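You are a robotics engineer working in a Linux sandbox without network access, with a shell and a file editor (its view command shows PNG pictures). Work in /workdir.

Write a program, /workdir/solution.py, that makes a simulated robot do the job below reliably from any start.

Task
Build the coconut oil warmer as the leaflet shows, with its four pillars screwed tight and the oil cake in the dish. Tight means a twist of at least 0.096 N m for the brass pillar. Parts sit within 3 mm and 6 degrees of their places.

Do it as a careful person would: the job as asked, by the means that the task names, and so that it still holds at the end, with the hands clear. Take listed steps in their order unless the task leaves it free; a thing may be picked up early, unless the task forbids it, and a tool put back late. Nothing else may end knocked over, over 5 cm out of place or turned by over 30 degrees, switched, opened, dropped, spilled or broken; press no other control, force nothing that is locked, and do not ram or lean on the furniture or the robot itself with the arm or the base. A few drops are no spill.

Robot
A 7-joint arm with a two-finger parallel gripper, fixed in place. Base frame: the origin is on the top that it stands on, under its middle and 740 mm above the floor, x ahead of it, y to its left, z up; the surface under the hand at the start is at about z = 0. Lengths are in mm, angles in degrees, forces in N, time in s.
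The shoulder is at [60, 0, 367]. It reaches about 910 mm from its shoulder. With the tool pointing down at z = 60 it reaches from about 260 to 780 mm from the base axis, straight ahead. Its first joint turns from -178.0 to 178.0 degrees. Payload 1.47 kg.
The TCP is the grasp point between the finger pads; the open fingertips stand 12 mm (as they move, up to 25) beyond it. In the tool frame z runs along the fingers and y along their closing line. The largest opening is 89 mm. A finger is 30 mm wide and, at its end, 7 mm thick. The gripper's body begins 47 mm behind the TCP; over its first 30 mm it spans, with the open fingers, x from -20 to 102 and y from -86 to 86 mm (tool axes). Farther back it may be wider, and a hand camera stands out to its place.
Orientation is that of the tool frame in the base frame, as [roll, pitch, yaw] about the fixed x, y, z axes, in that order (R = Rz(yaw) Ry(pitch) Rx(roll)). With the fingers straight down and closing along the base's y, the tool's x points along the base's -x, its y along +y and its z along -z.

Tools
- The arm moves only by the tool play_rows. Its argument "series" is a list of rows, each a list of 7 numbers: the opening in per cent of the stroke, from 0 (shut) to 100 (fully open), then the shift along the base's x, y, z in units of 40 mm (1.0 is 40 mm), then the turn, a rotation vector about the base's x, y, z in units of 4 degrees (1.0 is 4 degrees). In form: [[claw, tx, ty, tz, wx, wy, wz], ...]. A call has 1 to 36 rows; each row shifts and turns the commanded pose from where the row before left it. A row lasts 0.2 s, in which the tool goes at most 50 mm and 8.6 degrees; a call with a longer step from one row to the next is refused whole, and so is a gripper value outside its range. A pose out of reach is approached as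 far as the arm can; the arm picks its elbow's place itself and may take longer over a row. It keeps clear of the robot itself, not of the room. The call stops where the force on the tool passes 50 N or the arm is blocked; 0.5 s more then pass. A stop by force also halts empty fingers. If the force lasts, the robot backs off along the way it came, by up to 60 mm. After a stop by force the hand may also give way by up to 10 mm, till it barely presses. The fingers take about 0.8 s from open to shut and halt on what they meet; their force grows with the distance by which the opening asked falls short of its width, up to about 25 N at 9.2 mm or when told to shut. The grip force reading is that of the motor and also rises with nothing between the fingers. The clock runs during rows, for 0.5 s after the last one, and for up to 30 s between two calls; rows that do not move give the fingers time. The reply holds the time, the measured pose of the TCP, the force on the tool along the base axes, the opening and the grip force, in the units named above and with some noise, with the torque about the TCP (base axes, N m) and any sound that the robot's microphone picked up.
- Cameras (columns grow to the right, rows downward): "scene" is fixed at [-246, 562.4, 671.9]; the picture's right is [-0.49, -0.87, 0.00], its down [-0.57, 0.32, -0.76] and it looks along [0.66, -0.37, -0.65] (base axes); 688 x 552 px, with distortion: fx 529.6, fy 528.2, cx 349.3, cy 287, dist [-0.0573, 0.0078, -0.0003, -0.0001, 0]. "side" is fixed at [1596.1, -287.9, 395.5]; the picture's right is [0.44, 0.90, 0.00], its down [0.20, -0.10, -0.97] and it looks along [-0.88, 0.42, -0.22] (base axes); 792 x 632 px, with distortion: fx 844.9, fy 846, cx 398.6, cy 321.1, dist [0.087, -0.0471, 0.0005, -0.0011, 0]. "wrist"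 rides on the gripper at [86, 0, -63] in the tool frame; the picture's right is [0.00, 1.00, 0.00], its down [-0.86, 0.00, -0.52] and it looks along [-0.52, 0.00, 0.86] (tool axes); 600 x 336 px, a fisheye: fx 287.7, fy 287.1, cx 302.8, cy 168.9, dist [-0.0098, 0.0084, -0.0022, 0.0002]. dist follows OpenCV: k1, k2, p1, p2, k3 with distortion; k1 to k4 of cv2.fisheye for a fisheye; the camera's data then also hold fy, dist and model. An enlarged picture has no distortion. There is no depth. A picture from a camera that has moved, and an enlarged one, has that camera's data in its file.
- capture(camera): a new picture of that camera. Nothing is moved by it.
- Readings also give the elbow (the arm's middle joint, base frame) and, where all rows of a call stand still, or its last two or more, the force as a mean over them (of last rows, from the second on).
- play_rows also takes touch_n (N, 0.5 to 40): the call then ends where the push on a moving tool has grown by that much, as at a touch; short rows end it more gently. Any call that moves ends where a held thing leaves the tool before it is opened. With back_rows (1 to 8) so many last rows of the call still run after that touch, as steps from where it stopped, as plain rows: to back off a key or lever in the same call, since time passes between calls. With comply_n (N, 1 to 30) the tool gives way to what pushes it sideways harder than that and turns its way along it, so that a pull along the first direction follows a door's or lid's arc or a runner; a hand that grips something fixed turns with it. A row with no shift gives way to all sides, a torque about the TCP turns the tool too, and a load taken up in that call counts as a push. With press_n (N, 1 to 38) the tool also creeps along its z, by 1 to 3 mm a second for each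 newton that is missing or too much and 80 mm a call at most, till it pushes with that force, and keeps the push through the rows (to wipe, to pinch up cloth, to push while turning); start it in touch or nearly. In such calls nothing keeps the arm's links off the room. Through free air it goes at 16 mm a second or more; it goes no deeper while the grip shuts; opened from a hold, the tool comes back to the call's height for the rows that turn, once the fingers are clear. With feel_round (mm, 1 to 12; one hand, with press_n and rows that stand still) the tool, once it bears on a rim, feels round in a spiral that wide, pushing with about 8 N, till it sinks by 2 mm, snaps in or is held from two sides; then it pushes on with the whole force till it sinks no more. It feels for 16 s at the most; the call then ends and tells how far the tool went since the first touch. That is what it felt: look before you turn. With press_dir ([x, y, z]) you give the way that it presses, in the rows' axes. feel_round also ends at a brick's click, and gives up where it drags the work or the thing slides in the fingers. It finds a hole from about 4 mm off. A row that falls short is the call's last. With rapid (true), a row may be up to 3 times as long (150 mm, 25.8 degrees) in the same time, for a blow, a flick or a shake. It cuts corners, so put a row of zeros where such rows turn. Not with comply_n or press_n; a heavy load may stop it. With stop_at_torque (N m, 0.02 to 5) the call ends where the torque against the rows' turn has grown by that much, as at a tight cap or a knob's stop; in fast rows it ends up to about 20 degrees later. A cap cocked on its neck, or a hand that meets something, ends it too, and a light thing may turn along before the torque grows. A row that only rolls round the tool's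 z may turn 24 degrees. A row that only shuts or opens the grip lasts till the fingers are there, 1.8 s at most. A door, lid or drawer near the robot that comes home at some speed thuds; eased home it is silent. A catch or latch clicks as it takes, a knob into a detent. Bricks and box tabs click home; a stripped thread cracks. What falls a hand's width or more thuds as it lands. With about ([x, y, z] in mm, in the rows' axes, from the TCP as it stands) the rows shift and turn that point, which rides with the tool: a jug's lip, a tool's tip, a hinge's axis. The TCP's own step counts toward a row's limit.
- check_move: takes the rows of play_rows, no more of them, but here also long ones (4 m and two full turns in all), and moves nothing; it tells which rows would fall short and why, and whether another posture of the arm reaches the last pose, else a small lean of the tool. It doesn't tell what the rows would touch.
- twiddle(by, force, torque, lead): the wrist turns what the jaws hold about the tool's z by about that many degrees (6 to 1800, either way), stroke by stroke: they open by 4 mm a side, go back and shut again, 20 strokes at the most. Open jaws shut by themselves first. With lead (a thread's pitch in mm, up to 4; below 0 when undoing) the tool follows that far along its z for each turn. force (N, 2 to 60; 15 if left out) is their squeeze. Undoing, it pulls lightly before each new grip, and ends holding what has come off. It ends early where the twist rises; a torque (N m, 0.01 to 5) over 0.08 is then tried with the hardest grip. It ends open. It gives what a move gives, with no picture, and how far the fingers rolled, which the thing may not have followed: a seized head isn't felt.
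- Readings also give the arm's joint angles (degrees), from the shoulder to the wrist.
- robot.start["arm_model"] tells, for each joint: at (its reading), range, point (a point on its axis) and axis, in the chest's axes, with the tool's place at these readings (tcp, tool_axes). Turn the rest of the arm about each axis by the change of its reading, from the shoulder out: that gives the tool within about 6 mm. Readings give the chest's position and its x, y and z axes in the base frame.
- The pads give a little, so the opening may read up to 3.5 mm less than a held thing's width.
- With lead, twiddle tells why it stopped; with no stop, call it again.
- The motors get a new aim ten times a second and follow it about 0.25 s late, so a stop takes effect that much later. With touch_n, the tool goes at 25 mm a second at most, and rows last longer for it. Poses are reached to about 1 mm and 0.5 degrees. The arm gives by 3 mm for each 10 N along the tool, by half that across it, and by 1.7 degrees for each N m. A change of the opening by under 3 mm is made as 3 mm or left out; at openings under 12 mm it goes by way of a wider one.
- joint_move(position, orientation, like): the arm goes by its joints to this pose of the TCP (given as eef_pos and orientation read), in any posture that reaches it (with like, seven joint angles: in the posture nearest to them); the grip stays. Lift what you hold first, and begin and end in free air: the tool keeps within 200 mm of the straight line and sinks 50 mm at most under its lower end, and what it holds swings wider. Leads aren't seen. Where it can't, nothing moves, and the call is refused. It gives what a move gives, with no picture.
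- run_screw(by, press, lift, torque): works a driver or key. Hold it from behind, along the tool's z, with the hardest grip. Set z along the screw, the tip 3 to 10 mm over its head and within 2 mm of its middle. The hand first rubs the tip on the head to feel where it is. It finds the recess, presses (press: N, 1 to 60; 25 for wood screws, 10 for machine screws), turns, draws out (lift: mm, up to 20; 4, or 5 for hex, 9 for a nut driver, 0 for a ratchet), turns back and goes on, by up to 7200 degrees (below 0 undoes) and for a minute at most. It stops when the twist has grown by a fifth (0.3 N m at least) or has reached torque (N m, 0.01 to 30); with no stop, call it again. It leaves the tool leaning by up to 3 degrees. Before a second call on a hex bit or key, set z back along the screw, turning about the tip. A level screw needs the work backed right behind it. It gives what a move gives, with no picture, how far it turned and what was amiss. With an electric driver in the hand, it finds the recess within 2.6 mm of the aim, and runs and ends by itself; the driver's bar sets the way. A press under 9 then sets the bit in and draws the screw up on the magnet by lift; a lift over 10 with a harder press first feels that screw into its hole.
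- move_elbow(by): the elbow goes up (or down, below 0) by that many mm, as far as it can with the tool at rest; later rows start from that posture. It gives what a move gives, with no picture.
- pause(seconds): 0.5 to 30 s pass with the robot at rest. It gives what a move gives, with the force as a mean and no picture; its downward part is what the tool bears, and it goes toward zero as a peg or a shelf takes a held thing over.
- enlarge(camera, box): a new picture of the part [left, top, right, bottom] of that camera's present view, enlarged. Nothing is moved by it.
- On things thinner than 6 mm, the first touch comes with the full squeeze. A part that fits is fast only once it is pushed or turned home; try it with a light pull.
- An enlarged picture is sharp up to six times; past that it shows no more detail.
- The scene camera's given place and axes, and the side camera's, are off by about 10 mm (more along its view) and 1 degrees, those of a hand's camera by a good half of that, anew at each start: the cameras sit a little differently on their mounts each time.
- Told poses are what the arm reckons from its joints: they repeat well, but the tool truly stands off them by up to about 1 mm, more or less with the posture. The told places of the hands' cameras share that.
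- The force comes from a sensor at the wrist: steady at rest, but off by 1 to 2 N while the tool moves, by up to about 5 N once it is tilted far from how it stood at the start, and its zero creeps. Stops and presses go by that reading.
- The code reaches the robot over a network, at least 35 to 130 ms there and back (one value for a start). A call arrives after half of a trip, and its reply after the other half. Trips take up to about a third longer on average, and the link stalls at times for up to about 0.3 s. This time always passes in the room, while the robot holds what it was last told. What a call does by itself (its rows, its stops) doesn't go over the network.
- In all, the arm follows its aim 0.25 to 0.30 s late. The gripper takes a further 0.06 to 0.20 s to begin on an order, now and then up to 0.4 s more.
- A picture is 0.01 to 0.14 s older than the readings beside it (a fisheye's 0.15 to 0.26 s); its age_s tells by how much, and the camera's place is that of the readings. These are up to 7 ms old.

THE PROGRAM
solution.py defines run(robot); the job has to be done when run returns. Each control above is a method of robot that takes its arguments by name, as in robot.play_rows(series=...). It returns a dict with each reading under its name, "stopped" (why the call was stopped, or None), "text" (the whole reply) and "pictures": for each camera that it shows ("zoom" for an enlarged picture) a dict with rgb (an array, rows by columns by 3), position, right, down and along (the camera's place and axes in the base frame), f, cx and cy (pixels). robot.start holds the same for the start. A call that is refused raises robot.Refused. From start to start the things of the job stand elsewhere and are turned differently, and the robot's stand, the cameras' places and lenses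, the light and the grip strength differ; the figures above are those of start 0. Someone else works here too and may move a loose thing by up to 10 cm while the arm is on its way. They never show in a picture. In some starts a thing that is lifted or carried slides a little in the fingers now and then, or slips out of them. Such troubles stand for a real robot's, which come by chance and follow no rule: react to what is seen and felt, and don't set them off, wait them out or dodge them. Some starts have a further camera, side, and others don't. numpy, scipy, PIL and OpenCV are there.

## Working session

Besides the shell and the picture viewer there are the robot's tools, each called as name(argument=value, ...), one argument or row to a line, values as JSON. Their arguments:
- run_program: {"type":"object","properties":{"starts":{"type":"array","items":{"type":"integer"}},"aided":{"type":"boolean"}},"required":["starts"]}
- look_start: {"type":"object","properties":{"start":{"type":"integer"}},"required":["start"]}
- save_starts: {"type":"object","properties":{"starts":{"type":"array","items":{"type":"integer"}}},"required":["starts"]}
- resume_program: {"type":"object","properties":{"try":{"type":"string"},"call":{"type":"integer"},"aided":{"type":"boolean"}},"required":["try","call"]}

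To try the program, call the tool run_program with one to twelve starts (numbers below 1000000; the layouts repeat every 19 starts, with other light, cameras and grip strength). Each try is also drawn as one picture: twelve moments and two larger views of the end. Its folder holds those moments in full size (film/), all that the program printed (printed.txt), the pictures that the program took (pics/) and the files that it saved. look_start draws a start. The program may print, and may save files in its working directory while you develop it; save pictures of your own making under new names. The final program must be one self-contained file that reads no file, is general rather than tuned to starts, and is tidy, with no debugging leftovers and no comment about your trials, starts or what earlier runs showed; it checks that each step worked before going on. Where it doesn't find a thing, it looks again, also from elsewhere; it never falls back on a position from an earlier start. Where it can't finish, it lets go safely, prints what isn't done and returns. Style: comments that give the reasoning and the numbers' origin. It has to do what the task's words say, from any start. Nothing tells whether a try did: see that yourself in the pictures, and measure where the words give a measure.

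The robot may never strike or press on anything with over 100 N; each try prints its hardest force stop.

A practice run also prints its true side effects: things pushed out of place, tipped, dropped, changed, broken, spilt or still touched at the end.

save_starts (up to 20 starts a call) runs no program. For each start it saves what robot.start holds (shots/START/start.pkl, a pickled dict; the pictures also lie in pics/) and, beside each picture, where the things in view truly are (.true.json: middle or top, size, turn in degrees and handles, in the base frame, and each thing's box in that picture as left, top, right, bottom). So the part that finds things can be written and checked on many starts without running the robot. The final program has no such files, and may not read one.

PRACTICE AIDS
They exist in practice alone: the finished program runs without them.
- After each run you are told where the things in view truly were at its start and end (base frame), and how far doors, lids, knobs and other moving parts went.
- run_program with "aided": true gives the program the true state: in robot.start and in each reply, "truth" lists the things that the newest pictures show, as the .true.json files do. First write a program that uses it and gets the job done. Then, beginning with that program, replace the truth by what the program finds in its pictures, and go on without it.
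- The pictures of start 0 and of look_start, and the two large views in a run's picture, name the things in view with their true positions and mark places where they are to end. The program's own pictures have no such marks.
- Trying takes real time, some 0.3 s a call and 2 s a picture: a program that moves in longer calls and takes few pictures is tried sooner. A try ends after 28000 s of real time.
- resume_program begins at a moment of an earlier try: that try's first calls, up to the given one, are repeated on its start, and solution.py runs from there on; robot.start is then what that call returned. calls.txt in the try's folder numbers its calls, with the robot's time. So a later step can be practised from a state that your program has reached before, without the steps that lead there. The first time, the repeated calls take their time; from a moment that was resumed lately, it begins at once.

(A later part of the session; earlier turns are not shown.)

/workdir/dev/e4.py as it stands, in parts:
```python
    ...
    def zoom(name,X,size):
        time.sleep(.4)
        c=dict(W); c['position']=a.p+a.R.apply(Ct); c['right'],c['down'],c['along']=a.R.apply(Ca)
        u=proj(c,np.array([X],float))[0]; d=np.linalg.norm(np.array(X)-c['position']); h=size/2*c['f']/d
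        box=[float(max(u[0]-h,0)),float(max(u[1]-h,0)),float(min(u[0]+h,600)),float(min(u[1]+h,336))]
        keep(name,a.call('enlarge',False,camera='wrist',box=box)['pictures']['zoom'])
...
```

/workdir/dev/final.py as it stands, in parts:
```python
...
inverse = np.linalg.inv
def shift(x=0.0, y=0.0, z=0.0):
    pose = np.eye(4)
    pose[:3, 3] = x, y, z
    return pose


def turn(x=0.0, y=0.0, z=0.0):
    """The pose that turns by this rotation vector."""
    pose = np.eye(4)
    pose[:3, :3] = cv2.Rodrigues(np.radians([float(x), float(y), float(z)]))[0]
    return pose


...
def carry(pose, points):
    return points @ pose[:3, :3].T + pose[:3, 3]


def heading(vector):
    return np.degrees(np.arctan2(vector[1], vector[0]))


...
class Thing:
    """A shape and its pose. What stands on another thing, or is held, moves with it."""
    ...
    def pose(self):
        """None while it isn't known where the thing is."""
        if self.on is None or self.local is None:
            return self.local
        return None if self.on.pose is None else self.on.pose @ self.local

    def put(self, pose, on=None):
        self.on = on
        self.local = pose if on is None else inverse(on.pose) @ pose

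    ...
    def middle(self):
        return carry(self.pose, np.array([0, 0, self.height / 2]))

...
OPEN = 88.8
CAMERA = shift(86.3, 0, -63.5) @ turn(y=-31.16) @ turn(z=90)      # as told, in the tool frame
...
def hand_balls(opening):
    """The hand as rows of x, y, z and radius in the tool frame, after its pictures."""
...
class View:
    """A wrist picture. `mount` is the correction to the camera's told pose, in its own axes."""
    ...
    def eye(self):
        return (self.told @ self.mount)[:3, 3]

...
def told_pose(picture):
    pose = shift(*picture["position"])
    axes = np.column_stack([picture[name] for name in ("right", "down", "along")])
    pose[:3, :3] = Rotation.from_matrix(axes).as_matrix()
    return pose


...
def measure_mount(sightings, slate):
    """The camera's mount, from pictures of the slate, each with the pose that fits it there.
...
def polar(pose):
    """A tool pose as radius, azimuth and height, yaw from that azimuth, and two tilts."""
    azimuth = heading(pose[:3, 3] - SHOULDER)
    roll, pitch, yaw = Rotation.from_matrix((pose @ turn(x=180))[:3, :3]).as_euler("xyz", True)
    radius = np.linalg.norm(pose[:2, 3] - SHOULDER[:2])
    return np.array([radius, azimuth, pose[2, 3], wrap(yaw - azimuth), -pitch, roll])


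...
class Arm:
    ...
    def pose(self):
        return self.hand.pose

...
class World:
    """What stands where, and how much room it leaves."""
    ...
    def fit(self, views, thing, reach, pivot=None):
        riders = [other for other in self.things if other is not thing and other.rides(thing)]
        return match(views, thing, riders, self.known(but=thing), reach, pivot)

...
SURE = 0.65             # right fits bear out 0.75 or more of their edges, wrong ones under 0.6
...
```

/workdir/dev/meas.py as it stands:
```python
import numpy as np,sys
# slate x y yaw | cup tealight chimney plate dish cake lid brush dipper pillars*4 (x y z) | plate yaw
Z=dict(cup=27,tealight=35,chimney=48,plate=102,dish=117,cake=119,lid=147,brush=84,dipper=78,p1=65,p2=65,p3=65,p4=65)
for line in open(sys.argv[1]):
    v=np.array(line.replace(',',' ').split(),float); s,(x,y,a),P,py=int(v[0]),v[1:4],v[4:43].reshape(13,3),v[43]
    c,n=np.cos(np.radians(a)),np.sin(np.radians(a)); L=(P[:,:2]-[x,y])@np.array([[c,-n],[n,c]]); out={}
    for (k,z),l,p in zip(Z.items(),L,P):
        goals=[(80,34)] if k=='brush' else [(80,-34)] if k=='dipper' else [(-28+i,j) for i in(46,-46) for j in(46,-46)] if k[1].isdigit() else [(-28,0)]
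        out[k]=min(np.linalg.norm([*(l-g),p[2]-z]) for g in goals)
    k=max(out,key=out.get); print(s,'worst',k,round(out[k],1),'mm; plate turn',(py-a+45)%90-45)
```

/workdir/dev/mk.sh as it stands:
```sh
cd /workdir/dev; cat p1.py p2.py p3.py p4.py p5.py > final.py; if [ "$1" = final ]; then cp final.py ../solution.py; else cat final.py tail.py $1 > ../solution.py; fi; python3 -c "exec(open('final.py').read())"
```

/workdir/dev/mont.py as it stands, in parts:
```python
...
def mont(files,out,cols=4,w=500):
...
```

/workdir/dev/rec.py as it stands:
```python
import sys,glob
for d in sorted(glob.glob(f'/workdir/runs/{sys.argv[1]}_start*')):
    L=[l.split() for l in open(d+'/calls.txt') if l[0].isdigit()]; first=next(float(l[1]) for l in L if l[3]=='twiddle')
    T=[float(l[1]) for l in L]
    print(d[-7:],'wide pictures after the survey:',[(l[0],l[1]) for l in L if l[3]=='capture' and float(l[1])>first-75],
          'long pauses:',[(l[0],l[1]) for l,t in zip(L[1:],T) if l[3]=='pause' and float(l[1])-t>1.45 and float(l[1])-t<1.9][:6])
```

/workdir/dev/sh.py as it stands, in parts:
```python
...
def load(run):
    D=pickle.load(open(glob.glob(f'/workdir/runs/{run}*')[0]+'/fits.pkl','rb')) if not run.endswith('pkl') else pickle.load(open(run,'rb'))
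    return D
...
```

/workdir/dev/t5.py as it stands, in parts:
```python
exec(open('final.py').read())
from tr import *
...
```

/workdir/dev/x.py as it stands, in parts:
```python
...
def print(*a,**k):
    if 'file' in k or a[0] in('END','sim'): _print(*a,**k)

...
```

```bash
cd /workdir/runs/041_start80; python3 - <<'E'
import cv2,glob,numpy as np,json
F=sorted(glob.glob('film/*.png')); I=[cv2.imread(f) for f in F]; print(I[0].shape)
h,w=I[0].shape[:2]; box=(slice(int(h*.66),int(h*.78)),slice(int(w*.33),int(w*.45)))
t=I[0][box]
for f,i in zip(F,I):
    r=cv2.matchTemplate(i,t,cv2.TM_CCOEFF_NORMED); _,m,_,p=cv2.minMaxLoc(r); print(f,round(m,2),p[0]-box[1].start,p[1]-box[0].start)
import sys; sys.path.insert(0,'/workdir/dev'); from mont import mont
P=sorted(glob.glob('pics/*wrist.png'),key=lambda f:int(f[5:].split('_')[0])); P=[p for p in P if 270<int(p[5:].split('_')[0])<600]; print(len(P),P[:3])
mont([P[i] for i in np.linspace(0,len(P)-1,12).astype(int)],'/workdir/v/s80.png',4,450)
E
```

```text
(400, 640, 3)
film/00_0s.png 1.0 0 0
film/01_44s.png 1.0 0 0
film/02_94s.png 1.0 0 0
film/03_131s.png 1.0 0 0
film/04_193s.png 1.0 0 0
film/05_367s.png 0.99 -3 -4
film/06_666s.png 0.98 -3 -5
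film/07_925s.png 0.98 -3 -5
film/08_1140s.png 0.98 -3 -5
film/09_1338s.png 0.98 -3 -5
film/10_1653s.png 0.98 -3 -5
film/11_1904s.png 0.99 -3 -4
29 ['pics/278_wrist.png', 'pics/283_wrist.png', 'pics/288_wrist.png']
```

View /workdir/v/s80.png

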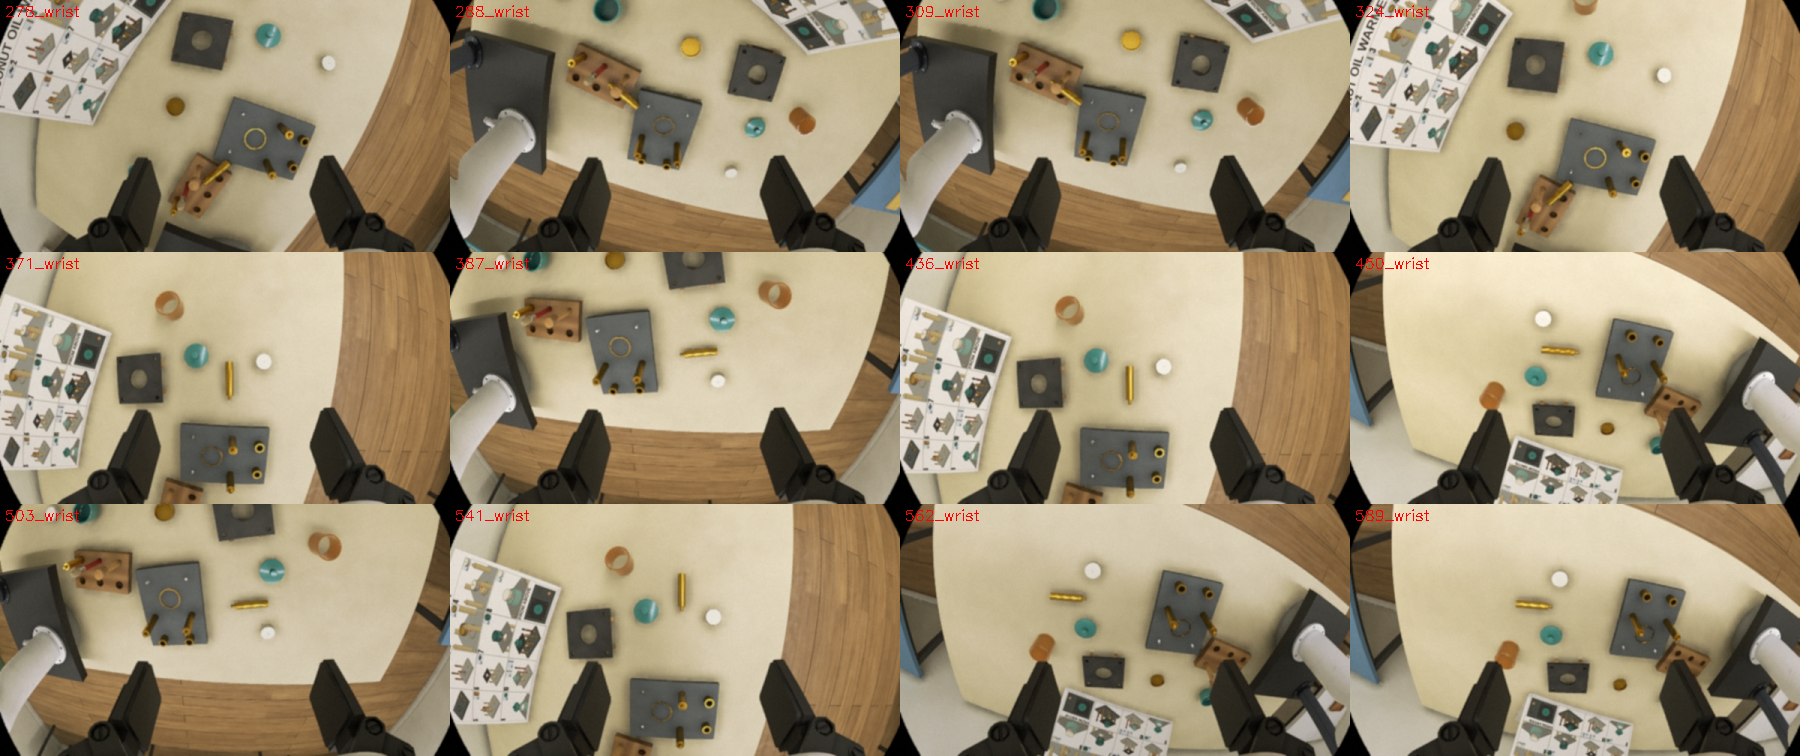

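```bash
cd /workdir/dev; sed -n '128,200p' /workdir/runs/041_start80/calls.txt | awk '{printf "%s:%s:%s ",$1,$2,substr($4,1,5)}'; echo; cat > s80.py <<'E'
exec(open('final.py').read())
import json,glob
from PIL import Image
np.set_printoptions(precision=1,suppress=True,linewidth=170)
D='/workdir/runs/041_start80/pics/'
Z=sorted(int(f.split('/')[-1].split('_')[0]) for f in glob.glob(D+'*zoom.png')); print(Z[:40])
def view(n,mount):
    p=json.load(open(f'{D}{n:03d}_zoom.json')); p['rgb']=np.array(Image.open(f'{D}{n:03d}_zoom.png').convert('RGB')); H=told_pose(p)@inverse(CAMERA); b=hand_balls(30 if n>60 else OPEN); b[:,:3]=carry(H,b[:,:3]); return View(p,mount,b),H
W=World(Thing('hand')); sl=W['slate']; V=[view(n,np.eye(4))[0] for n in Z[1:6]]; sl.put(shift(432,81)@turn(z=-80))
for _ in range(2):
    flat=shift(*sl.pose[:2,3])@turn(z=heading(sl.pose[:,0])); S=[]
    for v in V:
        sl.put(flat); W.fit([v],sl,[24,24,0,0,0,4])
        if W.fit([v],sl,[3,3,14,2,2,1])>SURE: S.append((v,sl.pose))
    mount,miss=measure_mount(S,sl); print(len(S),miss)
    for v in V: v.mount=mount
p0=sl.pose
for n in Z:
    if 135<n<275:
        v,H=view(n,mount); sl.put(p0); s=W.fit([v],sl,[14,14,0,0,0,5],shift(*sl.middle())); print(n,round(s,2),sl.pose[:2,3],round(heading(sl.pose[:,0]),1),'hand',H[:3,3],polar(H)[3:])
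E
python3 s80.py
```

```text
128:185.6:play_ 129:187.6:play_ 130:188.7:pause 131:188.8:enlar 132:189.2:enlar 133:189.4:check 134:189.5:check 135:191.1:play_ 136:192.2:pause 137:192.3:enlar 138:193.3:play_ 139:197.2:play_ 140:198.0:play_ 141:198.9:play_ 142:199.7:play_ 143:261.6:twidd 144:296.4:twidd 145:298.0:play_ 146:300.1:play_ 147:301.1:pause 148:301.2:enlar 149:301.6:enlar 150:302.2:check 151:302.4:check 152:304.4:play_ 153:306.8:play_ 154:307.9:pause 155:308.0:enlar 156:308.4:enlar 157:309.4:play_ 158:313.2:play_ 159:314.2:play_ 160:315.5:play_ 161:316.6:pause 162:318.8:play_ 163:319.9:pause 164:319.9:enlar 165:320.2:check 166:320.8:check 167:322.8:play_ 168:324.9:play_ 169:326.9:play_ 170:328.9:play_ 171:329.8:move_ 172:331.9:play_ 173:333.0:move_ 174:335.1:play_ 175:337.1:play_ 176:338.0:move_ 177:340.0:play_ 178:341.2:move_ 179:342.8:play_ 180:343.9:pause 181:344.0:enlar 182:344.2:enlar 183:345.3:play_ 184:347.5:play_ 185:348.9:play_ 186:349.8:play_ 187:350.6:play_ 188:351.4:play_ 189:352.3:play_ 190:353.7:play_ 191:363.6:play_ 192:365.4:play_ 193:367.1:play_ 194:367.9:play_ 195:369.9:play_ 196:371.0:pause 197:371.1:enlar 198:371.5:enlar 199:371.6:check 200:371.8:check 
[9, 14, 19, 23, 28, 34, 40, 42, 43, 44, 45, 46, 47, 53, 70, 71, 84, 105, 111, 117, 124, 137, 142, 143, 156, 157, 162, 176, 177, 183, 184, 193, 211, 212, 229, 230, 235, 249, 250, 257]
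5 0.2561437503934507
5 0.25712603573845794
137 0.8 [431.6  82.2] -79.9 hand [393.5 149.2 133.2] [-0.   0.1 -0.1]
142 0.75 [431.4  82.1] -80.0 hand [487.4  74.6 173.2] [ 4.2  0.  -0.6]
143 0.85 [431.3  82.2] -80.0 hand [487.4  74.6 173.1] [ 4.2  0.  -0.6]
156 0.86 [431.8  81.9] -79.9 hand [482.9  73.4 171.4] [3.3 0.4 0.1]
157 0.68 [431.8  81.5] -80.0 hand [482.9  73.4 171.4] [3.3 0.4 0.1]
162 0.84 [431.8  82.1] -79.9 hand [484.2  72.6 185.1] [ 0.4  0.1 -0.3]
176 0.79 [432.1  81.8] -80.0 hand [479.1  69.9 182.2] [-124.9   -0.2    0.5]
177 0.54 [431.9  82.1] -80.0 hand [479.1  69.9 182.3] [-124.9   -0.2    0.5]
183 0.9 [432.3  82.2] -80.0 hand [241.5 157.9 153.7] [-160.5   10.    -0.1]
184 0.0 [431.6  82. ] -80.0 hand [241.5 157.9 153.7] [-160.5   10.    -0.1]
193 0.0 [431.6  82. ] -80.0 hand [234.7 146.1 120. ] [-159.5   10.1    0.4]
211 0.81 [431.8  81.8] -79.9 hand [395.8  57.7 175.4] [-2.4 10.1  0.1]
212 0.89 [431.8  81.9] -80.0 hand [395.8  57.7 175.4] [-2.4 10.1  0.1]
229 0.82 [423.4  81.5] -82.3 hand [377.6  57.9 167.6] [-4.8  7.  -0.1]
230 0.49 [422.5  87.2] -82.2 hand [377.6  57.9 167.6] [-4.8  7.  -0.1]
235 0.84 [423.4  81.7] -82.3 hand [383.6  58.1 185.1] [-0.4  0.1 -0. ]
249 0.73 [421.2  81.6] -82.8 hand [375.8  56.2 181.3] [-122.1   -0.7    0.4]
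250 0.66 [421.3  82. ] -82.9 hand [375.8  56.2 181.4] [-122.1   -0.7    0.4]
257 0.0 [431.6  82. ] -80.0 hand [292.9 142.3 153.7] [30.  -0.   0.1]
258 0.0 [431.6  82. ] -80.0 hand [292.9 142.3 153.7] [30.  -0.   0.1]
268 0.0 [431.6  82. ] -80.0 hand [292.8 141.3 118.2] [30.1 -0.   0.1]
```

```bash
cd /workdir/dev; sh mk.sh final; cp final.py final_042.py; diff final_041.py ../solution.py; python3 -m pyflakes ../solution.py 2>&1 | head
```

```text
230a231
>         self.laid = []                              # how it was put down to be gripped anew
1426,1428c1427,1433
< def least_lean(part, grasp):
<     """How far a part gripped so, in its own frame, still leans when the tool is as flat as can be."""
<     camera_low = grasp[2, 0] < 0 and GRIPS[part.kind][1] < 30
---
> def least_lean(part, yaw, tilt, up):
>     """How far a part gripped so still leans on the table when the tool is as flat as can be.
> 
>     With a low grip, the camera meets the table first if it is on the tool's lower side.
>     """
>     grasp = tool_turn(yaw, tilt)
>     camera_low = grasp[2, 0] < 0 and GRIPS[part.kind][1] + up < 30
1492c1497
<         """The tool's pose in the part's frame, its opening and its way out; None if there is no room.
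---
>         """The tool's pose in the part's frame, its opening, way out and least lean; or None.
1518c1523,1524
<                         outcome = inverse(part.pose) @ grasp, width + 2 * gap, out
---
>                         left = least_lean(part, yaw, tilt, up)
>                         outcome = inverse(part.pose) @ grasp, width + 2 * gap, out, left
1527d1532
<             left = least_lean(part, tool_turn(yaw, tilt))
1529,1530c1534,1537
<             cost += 40 * (left > 0) + 200 * (left > part.safe_lean)     # each means a further grip
<             trials += [(cost + 2 * abs(up), (yaw, tilt, up)) for up in ups]
---
>             for up in ups:
>                 left = least_lean(part, yaw, tilt, up)
>                 further_grips = 40 * (left > 0) + 200 * (left > part.safe_lean)
>                 trials.append((cost + further_grips + 2 * abs(up), (yaw, tilt, up)))
1618c1625
<         grasp, opening, out = choice
---
>         grasp, opening, out, _ = choice
1743a1751,1752
>             if angle == 90 and any(alike(rest, earlier, 40, 15) for earlier in part.laid):
>                 continue        # lying so has led nowhere before
1745c1754
<             if regrip and least_lean(part, regrip[0]) < part.safe_lean and self.place(part, seat):
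---
>             if regrip and regrip[-1] < part.safe_lean and self.place(part, seat):
1746a1756
>                     part.laid.append(rest)
python3.13: No module named pyflakes
```

run_program(
  starts=[80,90,91,92,93,94,95,96,97,98,99],
)

```text
start 80: the program ran to its end; ended at 1796 s after 938 calls; force stops 0; side effects: none; picture: runs/042_start80/film.png
truly, at the start (base frame, mm): slate base middle [432.0, 81.0, 23.0], turned -80.0 degrees; candle cup middle [405.0, 306.0, 7.0], turned -114.0 degrees; tealight middle [659.0, 28.0, 9.0], turned 88.0 degrees; glass chimney middle [750.0, 264.0, 28.0], turned -159.0 degrees; top plate middle [568.0, 313.0, 16.0], turned 13.0 degrees; teal dish middle [214.0, 327.0, 21.0], turned -124.0 degrees; coconut oil cake middle [87.0, 342.0, 9.0], turned -113.0 degrees; teal lid middle [646.0, 184.0, 15.0], turned -94.0 degrees; round brush middle [242.0, 203.0, 69.0], turned -7.0 degrees; oil dipper middle [297.0, 196.0, 63.0], turned -7.0 degrees; brass pillar middle [179.0, 154.0, 50.0], turned -7.0 degrees; brass pillar middle [235.0, 147.0, 50.0], turned -7.0 degrees; brass pillar middle [290.0, 140.0, 50.0], turned -7.0 degrees; brass pillar middle [186.0, 209.0, 50.0], turned -7.0 degrees; leaflet middle [486.0, 557.0, 133.0], turned -12.0 degrees; parts block middle [238.0, 175.0, 11.0], turned -7.0 degrees
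truly, at the end (base frame, mm): slate base middle [431.0, 82.0, 23.0], turned -80.0 degrees; candle cup middle [427.0, 109.0, 27.0], turned -143.0 degrees; tealight middle [427.0, 109.0, 35.0], turned -104.0 degrees; glass chimney middle [426.0, 109.0, 48.0], turned -166.0 degrees; top plate middle [427.0, 111.0, 102.0], turned 10.0 degrees; teal dish middle [428.0, 111.0, 117.0], turned -175.0 degrees; coconut oil cake middle [431.0, 111.0, 119.0], turned 176.0 degrees; teal lid middle [428.0, 112.0, 147.0], turned 102.0 degrees; round brush middle [479.0, 9.0, 84.0], turned 143.0 degrees; oil dipper middle [412.0, -2.0, 78.0], turned 112.0 degrees; brass pillar middle [480.0, 73.0, 65.0], turned 176.0 degrees; brass pillar middle [389.0, 56.0, 65.0], turned 127.0 degrees; brass pillar middle [373.0, 147.0, 65.0], turned -33.0 degrees; brass pillar middle [463.0, 163.0, 65.0], turned -2.0 degrees

start 90: the program ran to its end; ended at 1115 s after 606 calls; force stops 0; side effects: none; picture: runs/042_start90/film.png
truly, at the start (base frame, mm): slate base middle [429.0, 196.0, 23.0], turned -45.0 degrees; candle cup middle [355.0, 407.0, 7.0], turned -32.0 degrees; tealight middle [280.0, 459.0, 9.0], turned -124.0 degrees; glass chimney middle [115.0, 425.0, 28.0], turned 47.0 degrees; top plate middle [219.0, 187.0, 16.0], turned 178.0 degrees; teal dish middle [654.0, 78.0, 21.0], turned -126.0 degrees; coconut oil cake middle [590.0, 426.0, 9.0], turned -1.0 degrees; teal lid middle [49.0, 289.0, 15.0], turned 150.0 degrees; round brush middle [676.0, 206.0, 69.0], turned -180.0 degrees; oil dipper middle [620.0, 206.0, 63.0], turned -180.0 degrees; brass pillar middle [732.0, 262.0, 50.0], turned -180.0 degrees; brass pillar middle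 [676.0, 262.0, 50.0], turned -180.0 degrees; brass pillar middle [620.0, 262.0, 50.0], turned -180.0 degrees; brass pillar middle [732.0, 206.0, 50.0], turned -180.0 degrees; plate rest middle [219.0, 187.0, 6.0], turned 178.0 degrees; parts block middle [676.0, 234.0, 11.0], turned -180.0 degrees
truly, at the end (base frame, mm): slate base middle [428.0, 195.0, 23.0], turned -45.0 degrees; candle cup middle [408.0, 215.0, 27.0], turned -57.0 degrees; tealight middle [408.0, 215.0, 35.0], turned -151.0 degrees; glass chimney middle [409.0, 214.0, 48.0], turned -8.0 degrees; top plate middle [408.0, 214.0, 102.0], turned 135.0 degrees; teal dish middle [408.0, 214.0, 117.0], turned -101.0 degrees; coconut oil cake middle [408.0, 214.0, 119.0], turned -6.0 degrees; teal lid middle [409.0, 214.0, 147.0], turned 85.0 degrees; round brush middle [508.0, 162.0, 84.0], turned -175.0 degrees; oil dipper middle [461.0, 114.0, 78.0], turned 175.0 degrees; brass pillar middle [474.0, 214.0, 65.0], turned -175.0 degrees; brass pillar middle [409.0, 149.0, 65.0], turned 155.0 degrees; brass pillar middle [343.0, 214.0, 65.0], turned 145.0 degrees; brass pillar middle [408.0, 279.0, 65.0], turned -147.0 degrees; parts block middle [676.0, 234.0, 11.0], turned -180.0 degrees; leaflet middle [446.0, -111.0, 133.0], turned -169.0 degrees

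start 91: the program ran to its end; ended at 1137 s after 605 calls; force stops 0; side effects: none; picture: runs/042_start91/film.png
truly, at the start (base frame, mm): slate base middle [488.0, 249.0, 23.0], turned -90.0 degrees; candle cup middle [405.0, 446.0, 7.0], turned 168.0 degrees; tealight middle [340.0, 127.0, 9.0], turned -142.0 degrees; glass chimney middle [288.0, 416.0, 28.0], turned 71.0 degrees; top plate middle [264.0, 251.0, 16.0], turned 169.0 degrees; teal dish middle [599.0, 512.0, 21.0], turned 85.0 degrees; coconut oil cake middle [634.0, 190.0, 9.0], turned -109.0 degrees; teal lid middle [115.0, 302.0, 15.0], turned -146.0 degrees; round brush middle [712.0, 275.0, 69.0], turned -166.0 degrees; oil dipper middle [658.0, 262.0, 63.0], turned -166.0 degrees; brass pillar middle [753.0, 343.0, 50.0], turned -166.0 degrees; brass pillar middle [699.0, 330.0, 50.0], turned -166.0 degrees; brass pillar middle [644.0, 316.0, 50.0], turned -166.0 degrees; brass pillar middle [767.0, 289.0, 50.0], turned -166.0 degrees; plate rest middle [264.0, 251.0, 6.0], turned 169.0 degrees
truly, at the end (base frame, mm): slate base middle [488.0, 249.0, 23.0], turned -90.0 degrees; candle cup middle [488.0, 277.0, 27.0], turned 127.0 degrees; tealight middle [488.0, 277.0, 35.0], turned -152.0 degrees; glass chimney middle [488.0, 277.0, 48.0], turned 20.0 degrees; top plate middle [488.0, 277.0, 102.0], turned 89.0 degrees; teal dish middle [488.0, 278.0, 117.0], turned 75.0 degrees; coconut oil cake middle [487.0, 277.0, 119.0], turned -107.0 degrees; teal lid middle [487.0, 278.0, 147.0], turned 164.0 degrees; round brush middle [521.0, 169.0, 84.0], turned -170.0 degrees; oil dipper middle [453.0, 169.0, 78.0], turned -175.0 degrees; brass pillar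 middle [534.0, 231.0, 65.0], turned -174.0 degrees; brass pillar middle [442.0, 231.0, 65.0], turned 166.0 degrees; brass pillar middle [442.0, 323.0, 65.0], turned 155.0 degrees; brass pillar middle [534.0, 323.0, 65.0], turned -143.0 degrees; leaflet middle [382.0, -70.0, 133.0], turned -178.0 degrees; parts block middle [705.0, 302.0, 11.0], turned -165.0 degrees

start 92: the program ran to its end; ended at 1148 s after 602 calls; force stops 0; side effects: none; picture: runs/042_start92/film.png
truly, at the start (base frame, mm): slate base middle [511.0, 126.0, 23.0], turned 95.0 degrees; candle cup middle [337.0, 188.0, 7.0], turned 116.0 degrees; tealight middle [528.0, -45.0, 9.0], turned -83.0 degrees; glass chimney middle [204.0, 271.0, 28.0], turned -70.0 degrees; top plate middle [326.0, -23.0, 16.0], turned 158.0 degrees; teal dish middle [775.0, -108.0, 21.0], turned -15.0 degrees; coconut oil cake middle [629.0, 334.0, 9.0], turned 159.0 degrees; teal lid middle [173.0, -66.0, 15.0], turned 170.0 degrees; round brush middle [714.0, 103.0, 69.0], turned 180.0 degrees; oil dipper middle [658.0, 103.0, 63.0], turned 180.0 degrees; brass pillar middle [770.0, 158.0, 50.0], turned 180.0 degrees; brass pillar middle [714.0, 159.0, 50.0], turned 180.0 degrees; brass pillar middle [658.0, 159.0, 50.0], turned 180.0 degrees; brass pillar middle [770.0, 102.0, 50.0], turned 180.0 degrees; leaflet middle [484.0, -274.0, 133.0], turned 169.0 degrees; plate rest middle [326.0, -23.0, 6.0], turned 158.0 degrees
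truly, at the end (base frame, mm): slate base middle [510.0, 126.0, 23.0], turned 95.0 degrees; candle cup middle [513.0, 98.0, 27.0], turned 90.0 degrees; tealight middle [512.0, 98.0, 35.0], turned -68.0 degrees; glass chimney middle [513.0, 98.0, 48.0], turned -115.0 degrees; top plate middle [512.0, 98.0, 102.0], turned -175.0 degrees; teal dish middle [513.0, 98.0, 117.0], turned 10.0 degrees; coconut oil cake middle [512.0, 97.0, 119.0], turned 143.0 degrees; teal lid middle [513.0, 98.0, 147.0], turned -146.0 degrees; round brush middle [469.0, 203.0, 84.0], turned -165.0 degrees; oil dipper middle [537.0, 208.0, 78.0], turned -166.0 degrees; brass pillar middle [463.0, 140.0, 65.0], turned 179.0 degrees; brass pillar middle [554.0, 147.0, 65.0], turned 151.0 degrees; brass pillar middle [562.0, 56.0, 65.0], turned 120.0 degrees; brass pillar middle [470.0, 48.0, 65.0], turned 174.0 degrees

start 93: the program ran to its end; ended at 1148 s after 587 calls; force stops 0; side effects: none; picture: runs/042_start93/film.png
truly, at the start (base frame, mm): slate base middle [388.0, -167.0, 23.0], turned -154.0 degrees; candle cup middle [631.0, -111.0, 7.0], turned -44.0 degrees; tealight middle [466.0, 11.0, 9.0], turned 24.0 degrees; glass chimney middle [327.0, 255.0, 28.0], turned -151.0 degrees; top plate middle [220.0, 31.0, 16.0], turned 145.0 degrees; teal dish middle [713.0, -285.0, 21.0], turned -110.0 degrees; coconut oil cake middle [812.0, -183.0, 9.0], turned 114.0 degrees; teal lid middle [368.0, 81.0, 15.0], turned -168.0 degrees; round brush middle [520.0, -376.0, 69.0], turned 149.0 degrees; oil dipper middle [472.0, -347.0, 63.0], turned 149.0 degrees; brass pillar middle [597.0, -358.0, 50.0], turned 149.0 degrees; brass pillar middle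 [549.0, -328.0, 50.0], turned 149.0 degrees; brass pillar middle [502.0, -299.0, 50.0], turned 149.0 degrees; brass pillar middle [568.0, -405.0, 50.0], turned 149.0 degrees; parts block middle [535.0, -352.0, 11.0], turned 149.0 degrees; leaflet middle [261.0, -421.0, 133.0], turned 126.0 degrees
truly, at the end (base frame, mm): slate base middle [388.0, -166.0, 23.0], turned -154.0 degrees; candle cup middle [414.0, -155.0, 27.0], turned -88.0 degrees; tealight middle [414.0, -154.0, 35.0], turned -28.0 degrees; glass chimney middle [414.0, -154.0, 48.0], turned 115.0 degrees; top plate middle [413.0, -153.0, 102.0], turned 116.0 degrees; teal dish middle [414.0, -154.0, 117.0], turned -115.0 degrees; coconut oil cake middle [413.0, -154.0, 119.0], turned 100.0 degrees; teal lid middle [415.0, -154.0, 147.0], turned 157.0 degrees; round brush middle [330.0, -231.0, 84.0], turned 146.0 degrees; oil dipper middle [301.0, -171.0, 78.0], turned 156.0 degrees; brass pillar middle [392.0, -216.0, 65.0], turned 168.0 degrees; brass pillar middle [352.0, -133.0, 65.0], turned 110.0 degrees; brass pillar middle [435.0, -93.0, 65.0], turned -124.0 degrees; brass pillar middle [475.0, -176.0, 65.0], turned 166.0 degrees; leaflet middle [261.0, -421.0, 133.0], turned 126.0 degrees; parts block middle [535.0, -352.0, 11.0], turned 149.0 degrees

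start 94: the program ran to its end; ended at 1214 s after 655 calls; force stops 0; side effects: none; picture: runs/042_start94/film.png
truly, at the start (base frame, mm): slate base middle [465.0, 282.0, 23.0], turned 179.0 degrees; candle cup middle [457.0, 151.0, 7.0], turned 157.0 degrees; tealight middle [276.0, 372.0, 9.0], turned 139.0 degrees; glass chimney middle [442.0, 486.0, 28.0], turned -155.0 degrees; top plate middle [215.0, 239.0, 16.0], turned 179.0 degrees; teal dish middle [722.0, 501.0, 21.0], turned -78.0 degrees; coconut oil cake middle [679.0, 5.0, 9.0], turned -31.0 degrees; teal lid middle [330.0, 478.0, 15.0], turned 140.0 degrees; round brush middle [699.0, 258.0, 69.0], turned -163.0 degrees; oil dipper middle [646.0, 241.0, 63.0], turned -163.0 degrees; brass pillar middle [736.0, 327.0, 50.0], turned -163.0 degrees; brass pillar middle [683.0, 311.0, 50.0], turned -163.0 degrees; brass pillar middle [629.0, 295.0, 50.0], turned -163.0 degrees; brass pillar middle [753.0, 274.0, 50.0], turned -163.0 degrees; plate rest middle [215.0, 239.0, 6.0], turned 179.0 degrees; leaflet middle [405.0, -25.0, 133.0], turned 178.0 degrees
truly, at the end (base frame, mm): slate base middle [465.0, 282.0, 23.0], turned 179.0 degrees; candle cup middle [493.0, 281.0, 27.0], turned -174.0 degrees; tealight middle [494.0, 281.0, 35.0], turned 96.0 degrees; glass chimney middle [494.0, 281.0, 48.0], turned 164.0 degrees; top plate middle [494.0, 282.0, 102.0], turned 89.0 degrees; teal dish middle [494.0, 283.0, 117.0], turned -79.0 degrees; coconut oil cake middle [493.0, 280.0, 119.0], turned -46.0 degrees; teal lid middle [494.0, 282.0, 147.0], turned 109.0 degrees; round brush middle [385.0, 250.0, 84.0], turned -151.0 degrees; oil dipper middle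 [386.0, 317.0, 78.0], turned -146.0 degrees; brass pillar middle [446.0, 236.0, 65.0], turned -176.0 degrees; brass pillar middle [448.0, 328.0, 65.0], turned 174.0 degrees; brass pillar middle [540.0, 326.0, 65.0], turned 149.0 degrees; brass pillar middle [538.0, 234.0, 65.0], turned -155.0 degrees; leaflet middle [405.0, -25.0, 133.0], turned 178.0 degrees

start 95: the program ran to its end; ended at 1247 s after 685 calls; force stops 0; side effects: none; picture: runs/042_start95/film.png
truly, at the start (base frame, mm): slate base middle [425.0, 219.0, 23.0], turned -92.0 degrees; candle cup middle [275.0, 182.0, 7.0], turned 93.0 degrees; tealight middle [553.0, 68.0, 9.0], turned 138.0 degrees; glass chimney middle [842.0, 289.0, 28.0], turned 140.0 degrees; top plate middle [632.0, 302.0, 16.0], turned 3.0 degrees; teal dish middle [268.0, -6.0, 21.0], turned 129.0 degrees; coconut oil cake middle [43.0, 372.0, 9.0], turned -141.0 degrees; teal lid middle [707.0, 434.0, 15.0], turned -36.0 degrees; round brush middle [180.0, 341.0, 69.0], turned 19.0 degrees; oil dipper middle [233.0, 359.0, 63.0], turned 19.0 degrees; brass pillar middle [144.0, 270.0, 50.0], turned 19.0 degrees; brass pillar middle [197.0, 288.0, 50.0], turned 19.0 degrees; brass pillar middle [251.0, 306.0, 50.0], turned 19.0 degrees; brass pillar middle [127.0, 323.0, 50.0], turned 19.0 degrees
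truly, at the end (base frame, mm): slate base middle [425.0, 219.0, 23.0], turned -92.0 degrees; candle cup middle [426.0, 247.0, 27.0], turned 62.0 degrees; tealight middle [426.0, 247.0, 35.0], turned 144.0 degrees; glass chimney middle [427.0, 247.0, 48.0], turned 158.0 degrees; top plate middle [426.0, 246.0, 102.0], turned -2.0 degrees; teal dish middle [426.0, 247.0, 117.0], turned 166.0 degrees; coconut oil cake middle [426.0, 246.0, 119.0], turned -150.0 degrees; teal lid middle [426.0, 247.0, 147.0], turned -36.0 degrees; round brush middle [455.0, 138.0, 84.0], turned -32.0 degrees; oil dipper middle [388.0, 140.0, 78.0], turned -22.0 degrees; brass pillar middle [470.0, 199.0, 65.0], turned -89.0 degrees; brass pillar middle [378.0, 202.0, 65.0], turned -67.0 degrees; brass pillar middle [382.0, 294.0, 65.0], turned -22.0 degrees; brass pillar middle [474.0, 291.0, 65.0], turned -2.0 degrees; plate rest middle [631.0, 303.0, 6.0], turned 4.0 degrees

start 96: the program ran to its end; ended at 1063 s after 574 calls; force stops 0; side effects: none; picture: runs/042_start96/film.png
truly, at the start (base frame, mm): slate base middle [356.0, 236.0, 23.0], turned 178.0 degrees; candle cup middle [224.0, 366.0, 7.0], turned 15.0 degrees; tealight middle [394.0, 407.0, 9.0], turned 130.0 degrees; glass chimney middle [413.0, 48.0, 28.0], turned -33.0 degrees; top plate middle [205.0, 65.0, 16.0], turned 177.0 degrees; teal dish middle [829.0, 229.0, 21.0], turned 90.0 degrees; coconut oil cake middle [527.0, 436.0, 9.0], turned -22.0 degrees; teal lid middle [148.0, 296.0, 15.0], turned 172.0 degrees; round brush middle [586.0, 89.0, 69.0], turned -176.0 degrees; oil dipper middle [530.0, 85.0, 63.0], turned -176.0 degrees; brass pillar middle [638.0,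 149.0, 50.0], turned -176.0 degrees; brass pillar middle [582.0, 145.0, 50.0], turned -176.0 degrees; brass pillar middle [526.0, 141.0, 50.0], turned -176.0 degrees; brass pillar middle [642.0, 93.0, 50.0], turned -176.0 degrees; parts block middle [584.0, 117.0, 11.0], turned -176.0 degrees; leaflet middle [471.0, -131.0, 133.0], turned -180.0 degrees
truly, at the end (base frame, mm): slate base middle [356.0, 236.0, 23.0], turned 179.0 degrees; candle cup middle [384.0, 235.0, 27.0], turned -36.0 degrees; tealight middle [383.0, 235.0, 35.0], turned 86.0 degrees; glass chimney middle [384.0, 236.0, 48.0], turned -14.0 degrees; top plate middle [383.0, 236.0, 102.0], turned 178.0 degrees; teal dish middle [384.0, 237.0, 117.0], turned 109.0 degrees; coconut oil cake middle [384.0, 236.0, 119.0], turned -29.0 degrees; teal lid middle [384.0, 237.0, 147.0], turned 131.0 degrees; round brush middle [275.0, 204.0, 84.0], turned -141.0 degrees; oil dipper middle [277.0, 272.0, 78.0], turned -132.0 degrees; brass pillar middle [337.0, 191.0, 65.0], turned -154.0 degrees; brass pillar middle [339.0, 283.0, 65.0], turned -177.0 degrees; brass pillar middle [431.0, 281.0, 65.0], turned 149.0 degrees; brass pillar middle [429.0, 189.0, 65.0], turned -162.0 degrees

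start 97: the program ran to its end; ended at 1107 s after 588 calls; force stops 0; side effects: none; picture: runs/042_start97/film.png
truly, at the start (base frame, mm): slate base middle [433.0, 284.0, 23.0], turned 73.0 degrees; candle cup middle [283.0, 296.0, 7.0], turned 178.0 degrees; tealight middle [437.0, 77.0, 9.0], turned -176.0 degrees; glass chimney middle [47.0, 314.0, 28.0], turned -177.0 degrees; top plate middle [220.0, 59.0, 16.0], turned -179.0 degrees; teal dish middle [845.0, 174.0, 21.0], turned -46.0 degrees; coconut oil cake middle [690.0, 6.0, 9.0], turned 54.0 degrees; teal lid middle [178.0, 281.0, 15.0], turned -149.0 degrees; round brush middle [666.0, 211.0, 69.0], turned 159.0 degrees; oil dipper middle [613.0, 231.0, 63.0], turned 159.0 degrees; brass pillar middle [738.0, 244.0, 50.0], turned 159.0 degrees; brass pillar middle [686.0, 264.0, 50.0], turned 159.0 degrees; brass pillar middle [633.0, 284.0, 50.0], turned 159.0 degrees; brass pillar middle [718.0, 191.0, 50.0], turned 159.0 degrees; plate rest middle [220.0, 59.0, 6.0], turned -179.0 degrees
truly, at the end (base frame, mm): slate base middle [434.0, 284.0, 23.0], turned 73.0 degrees; candle cup middle [425.0, 257.0, 27.0], turned -169.0 degrees; tealight middle [424.0, 257.0, 35.0], turned -121.0 degrees; glass chimney middle [425.0, 258.0, 48.0], turned 156.0 degrees; top plate middle [426.0, 257.0, 102.0], turned -107.0 degrees; teal dish middle [426.0, 258.0, 117.0], turned -22.0 degrees; coconut oil cake middle [425.0, 259.0, 119.0], turned 88.0 degrees; teal lid middle [426.0, 258.0, 147.0], turned 174.0 degrees; round brush middle [424.0, 370.0, 84.0], turned -177.0 degrees; oil dipper middle [489.0, 350.0, 78.0], turned 173.0 degrees; brass pillar middle [395.0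, 315.0, 65.0], turned -177.0 degrees; brass pillar middle [483.0, 288.0, 65.0], turned 165.0 degrees; brass pillar middle [456.0, 200.0, 65.0], turned 143.0 degrees; brass pillar middle [368.0, 227.0, 65.0], turned -170.0 degrees

start 98: the program ran to its end; ended at 1132 s after 617 calls; force stops 0; side effects: none; picture: runs/042_start98/film.png
truly, at the start (base frame, mm): slate base middle [422.0, 105.0, 23.0], turned -173.0 degrees; candle cup middle [443.0, 367.0, 7.0], turned 109.0 degrees; tealight middle [221.0, 248.0, 9.0], turned -178.0 degrees; glass chimney middle [296.0, 322.0, 28.0], turned 160.0 degrees; top plate middle [210.0, 136.0, 16.0], turned -172.0 degrees; teal dish middle [688.0, 119.0, 21.0], turned 81.0 degrees; coconut oil cake middle [831.0, 177.0, 9.0], turned -130.0 degrees; teal lid middle [192.0, -4.0, 15.0], turned -151.0 degrees; round brush middle [595.0, 265.0, 69.0], turned -161.0 degrees; oil dipper middle [542.0, 247.0, 63.0], turned -161.0 degrees; brass pillar middle [630.0, 337.0, 50.0], turned -161.0 degrees; brass pillar middle [577.0, 318.0, 50.0], turned -161.0 degrees; brass pillar middle [524.0, 300.0, 50.0], turned -161.0 degrees; brass pillar middle [648.0, 284.0, 50.0], turned -161.0 degrees; parts block middle [586.0, 292.0, 11.0], turned -161.0 degrees; leaflet middle [492.0, -167.0, 133.0], turned 168.0 degrees
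truly, at the end (base frame, mm): slate base middle [421.0, 105.0, 23.0], turned -173.0 degrees; candle cup middle [449.0, 108.0, 27.0], turned 97.0 degrees; tealight middle [449.0, 108.0, 35.0], turned 142.0 degrees; glass chimney middle [449.0, 108.0, 48.0], turned 126.0 degrees; top plate middle [449.0, 109.0, 102.0], turned -173.0 degrees; teal dish middle [449.0, 108.0, 117.0], turned 88.0 degrees; coconut oil cake middle [450.0, 107.0, 119.0], turned -124.0 degrees; teal lid middle [448.0, 108.0, 147.0], turned -135.0 degrees; round brush middle [346.0, 62.0, 84.0], turned -174.0 degrees; oil dipper middle [338.0, 130.0, 78.0], turned -164.0 degrees; brass pillar middle [409.0, 57.0, 65.0], turned 167.0 degrees; brass pillar middle [398.0, 148.0, 65.0], turned 159.0 degrees; brass pillar middle [489.0, 159.0, 65.0], turned 134.0 degrees; brass pillar middle [500.0, 68.0, 65.0], turned -168.0 degrees; leaflet middle [492.0, -167.0, 133.0], turned 168.0 degrees; parts block middle [586.0, 292.0, 11.0], turned -161.0 degrees

start 99: the program ran to its end; ended at 1265 s after 689 calls; force stops 0; side effects: none; picture: runs/042_start99/film.png
truly, at the start (base frame, mm): slate base middle [432.0, 81.0, 23.0], turned -80.0 degrees; candle cup middle [405.0, 306.0, 7.0], turned -114.0 degrees; tealight middle [659.0, 28.0, 9.0], turned 88.0 degrees; glass chimney middle [750.0, 264.0, 28.0], turned -159.0 degrees; top plate middle [568.0, 313.0, 16.0], turned 13.0 degrees; teal dish middle [214.0, 327.0, 21.0], turned -124.0 degrees; coconut oil cake middle [87.0, 342.0, 9.0], turned -113.0 degrees; teal lid middle [646.0, 184.0, 15.0], turned -94.0 degrees; round brush middle [242.0, 203.0, 69.0], turned -7.0 degrees; oil dipper middle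 [297.0, 196.0, 63.0], turned -7.0 degrees; brass pillar middle [179.0, 154.0, 50.0], turned -7.0 degrees; brass pillar middle [235.0, 147.0, 50.0], turned -7.0 degrees; brass pillar middle [290.0, 140.0, 50.0], turned -7.0 degrees; brass pillar middle [186.0, 209.0, 50.0], turned -7.0 degrees; leaflet middle [486.0, 557.0, 133.0], turned -12.0 degrees; parts block middle [238.0, 175.0, 11.0], turned -7.0 degrees
truly, at the end (base frame, mm): slate base middle [429.0, 82.0, 23.0], turned -81.0 degrees; candle cup middle [424.0, 110.0, 27.0], turned -134.0 degrees; tealight middle [424.0, 110.0, 35.0], turned 105.0 degrees; glass chimney middle [426.0, 110.0, 48.0], turned -160.0 degrees; top plate middle [424.0, 109.0, 102.0], turned 9.0 degrees; teal dish middle [425.0, 109.0, 117.0], turned -174.0 degrees; coconut oil cake middle [425.0, 111.0, 119.0], turned 175.0 degrees; teal lid middle [426.0, 109.0, 147.0], turned -96.0 degrees; round brush middle [474.0, 8.0, 84.0], turned -51.0 degrees; oil dipper middle [408.0, -3.0, 78.0], turned -51.0 degrees; brass pillar middle [477.0, 71.0, 65.0], turned -153.0 degrees; brass pillar middle [386.0, 57.0, 65.0], turned 110.0 degrees; brass pillar middle [372.0, 148.0, 65.0], turned -35.0 degrees; brass pillar middle [463.0, 162.0, 65.0], turned -4.0 degrees
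```

```bash
cd /workdir/dev; cat > m42.txt <<'E'
80 431 82 -80 427 109 27 427 109 35 426 109 48 427 111 102 428 111 117 431 111 119 428 112 147 479 9 84 412 -2 78 480 73 65 389 56 65 373 147 65 463 163 65 10
90 428 195 -45 408 215 27 408 215 35 409 214 48 408 214 102 408 214 117 408 214 119 409 214 147 508 162 84 461 114 78 474 214 65 409 149 65 343 214 65 408 279 65 135
91 488 249 -90 488 277 27 488 277 35 488 277 48 488 277 102 488 278 117 487 277 119 487 278 147 521 169 84 453 169 78 534 231 65 442 231 65 442 323 65 534 323 65 89
92 510 126 95 513 98 27 512 98 35 513 98 48 512 98 102 513 98 117 512 97 119 513 98 147 469 203 84 537 208 78 463 140 65 554 147 65 562 56 65 470 48 65 -175
93 388 -166 -154 414 -155 27 414 -154 35 414 -154 48 413 -153 102 414 -154 117 413 -154 119 415 -154 147 330 -231 84 301 -171 78 392 -216 65 352 -133 65 435 -93 65 475 -176 65 116
94 465 282 179 493 281 27 494 281 35 494 281 48 494 282 102 494 283 117 493 280 119 494 282 147 385 250 84 386 317 78 446 236 65 448 328 65 540 326 65 538 234 65 89
95 425 219 -92 426 247 27 426 247 35 427 247 48 426 246 102 426 247 117 426 246 119 426 247 147 455 138 84 388 140 78 470 199 65 378 202 65 382 294 65 474 291 65 -2
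96 356 236 179 384 235 27 383 235 35 384 236 48 383 236 102 384 237 117 384 236 119 384 237 147 275 204 84 277 272 78 337 191 65 339 283 65 431 281 65 429 189 65 178
97 434 284 73 425 257 27 424 257 35 425 258 48 426 257 102 426 258 117 425 259 119 426 258 147 424 370 84 489 350 78 395 315 65 483 288 65 456 200 65 368 227 65 -107
98 421 105 -173 449 108 27 449 108 35 449 108 48 449 109 102 449 108 117 450 107 119 448 108 147 346 62 84 338 130 78 409 57 65 398 148 65 489 159 65 500 68 65 -173
99 429 82 -81 424 110 27 424 110 35 426 110 48 424 109 102 425 109 117 425 111 119 426 109 147 474 8 84 408 -3 78 477 71 65 386 57 65 372 148 65 463 162 65 9
E
python3 meas.py m42.txt; python3 rec.py 042; cat /workdir/runs/042_*/printed.txt; for d in /workdir/runs/042_*; do echo -n "$(grep -c twiddle $d/calls.txt) "; done; echo; cd /workdir/runs/042_start80;  python3 - <<'E'
L=[l.split() for l in open('calls.txt')]
ab={'play_rows':'r','pause':'p','enlarge':'E','capture':'C','check_move':'c','move_elbow':'m','twiddle':'T','joint_move':'J'}
for i in range(0,len(L),60): print(L[i][0],L[i][1],''.join(ab[l[3]] for l in L[i:i+60]))
import glob; print(sorted(int(f[5:].split('_')[0]) for f in glob.glob('pics/*zoom.png'))[-45:])
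E
```

```text
80 worst cake 5.1 mm; plate turn 0.0
90 worst chimney 1.1 mm; plate turn 0.0
91 worst lid 1.4 mm; plate turn -1.0
92 worst cake 1.2 mm; plate turn 0.0
93 worst lid 1.9 mm; plate turn 0.0
94 worst dish 1.8 mm; plate turn 0.0
95 worst brush 1.2 mm; plate turn 0.0
96 worst dish 1.5 mm; plate turn -1.0
97 worst cake 2.0 mm; plate turn 0.0
98 worst cake 1.9 mm; plate turn 0.0
99 worst lid 1.5 mm; plate turn 0.0
start80 wide pictures after the survey: [('650', '1289.6'), ('655', '1292.1'), ('663', '1301.7'), ('668', '1309.0')] long pauses: [('353', '873.3'), ('368', '892.8'), ('382', '913.8'), ('630', '1263.5'), ('645', '1283.0'), ('740', '1438.0')]
start90 wide pictures after the survey: [] long pauses: []
start91 wide pictures after the survey: [] long pauses: []
start92 wide pictures after the survey: [] long pauses: []
start93 wide pictures after the survey: [] long pauses: []
start94 wide pictures after the survey: [('451', '942.4')] long pauses: [('442', '932.1')]
start95 wide pictures after the survey: [('501', '1005.8')] long pauses: [('489', '994.3')]
start96 wide pictures after the survey: [] long pauses: []
start97 wide pictures after the survey: [] long pauses: []
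start98 wide pictures after the survey: [('275', '710.1')] long pauses: [('264', '700.1')]
start99 wide pictures after the survey: [('345', '830.9')] long pauses: [('78', '108.4'), ('334', '821.0')]
8 8 8 8 8 8 8 8 8 8 8 
1 2.2 rrJcrpCEcrpEcrpEcrpEcrpEcrrpEcrpCEEEEEEEcrpCEcccrrrrrrrrpEEr
61 85.7 rrrrrrprpEccrrrrrrrpEErrrrrrrrrpEEccrpErrrrrrTTrrpEEccrrpEEr
121 260.6 rrrprpEccrrrrmrmrrrmrpEErrrrrrrrrpEEccrpErrrTTrrpEEccrrpEErr
181 444.1 rrprpEccrrpEErrrrrrrrrrrpEEccrpErrrTTrrpEEccrmrpEErrrrrprpEc
241 621.0 crrrpEErrrrrrrrrpEEccrpErrrrrTTrrpEEccrrpErrrrrrrprpEccrrrpE
301 797.8 ErrrrrrrrrpEEccrrmpErrrrrrrprpEccrrpEEccrpEErrrrrrrrprccrrpE
361 883.0 ErrrrrrprccrrpEErrrrrprccrrpEErrrrrrrrrpEEccrrpErrrrprpEccrr
421 970.3 pEEccrpEErrrrrrrrrrrrpEEccrrpErrrrrrrprpEccrrpEErrrrrrrrrpEE
481 1054.2 ccrrpErrrrrrrprpEccrrpEErrrrrrrrrpEEccrpErrrrrprpEccrpEErrrr
541 1131.2 rrrrrpEEccrrpErrrrprpEccrrpEErrrrrrrrpEEccrpErrrrrrrrrrpEEcc
601 1216.0 rpErrrrprpEccrpEEccrpEErrrrrrprccrpEErrrrrrrprcrpCcrpECcrrrr
661 1301.5 pECcrpECccrpErrrrrrrprpEccrrrrrrpEErrrrrrrrrpEEccrpEErrrrrrr
721 1398.1 prpEccrrrpEErrrrrrrprccrpEErrrrrrrrrprccrpEErrrrrrrrrprccrpE
781 1517.0 ErrrrrrprccrpEErrrrrrrrrpEEccrrmpEErrrrrprpEccrrrrpEErrrrrrr
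841 1613.0 rrprccrpEErrrrrrprccrpEEccrpEErrrrrrrrrprccrpEErrrrrrrprccrp
901 1747.0 EErrrrrrrrrpEEcrrrrrrrpcrpEEcrpEEcrpEE
[712, 719, 730, 740, 741, 752, 753, 758, 759, 770, 778, 779, 793, 794, 811, 812, 828, 829, 842, 843, 855, 856, 863, 864, 873, 881, 882, 898, 899, 913, 914, 919, 920, 936, 937, 952, 953, 964, 965, 978, 979, 983, 984, 988, 989]
```

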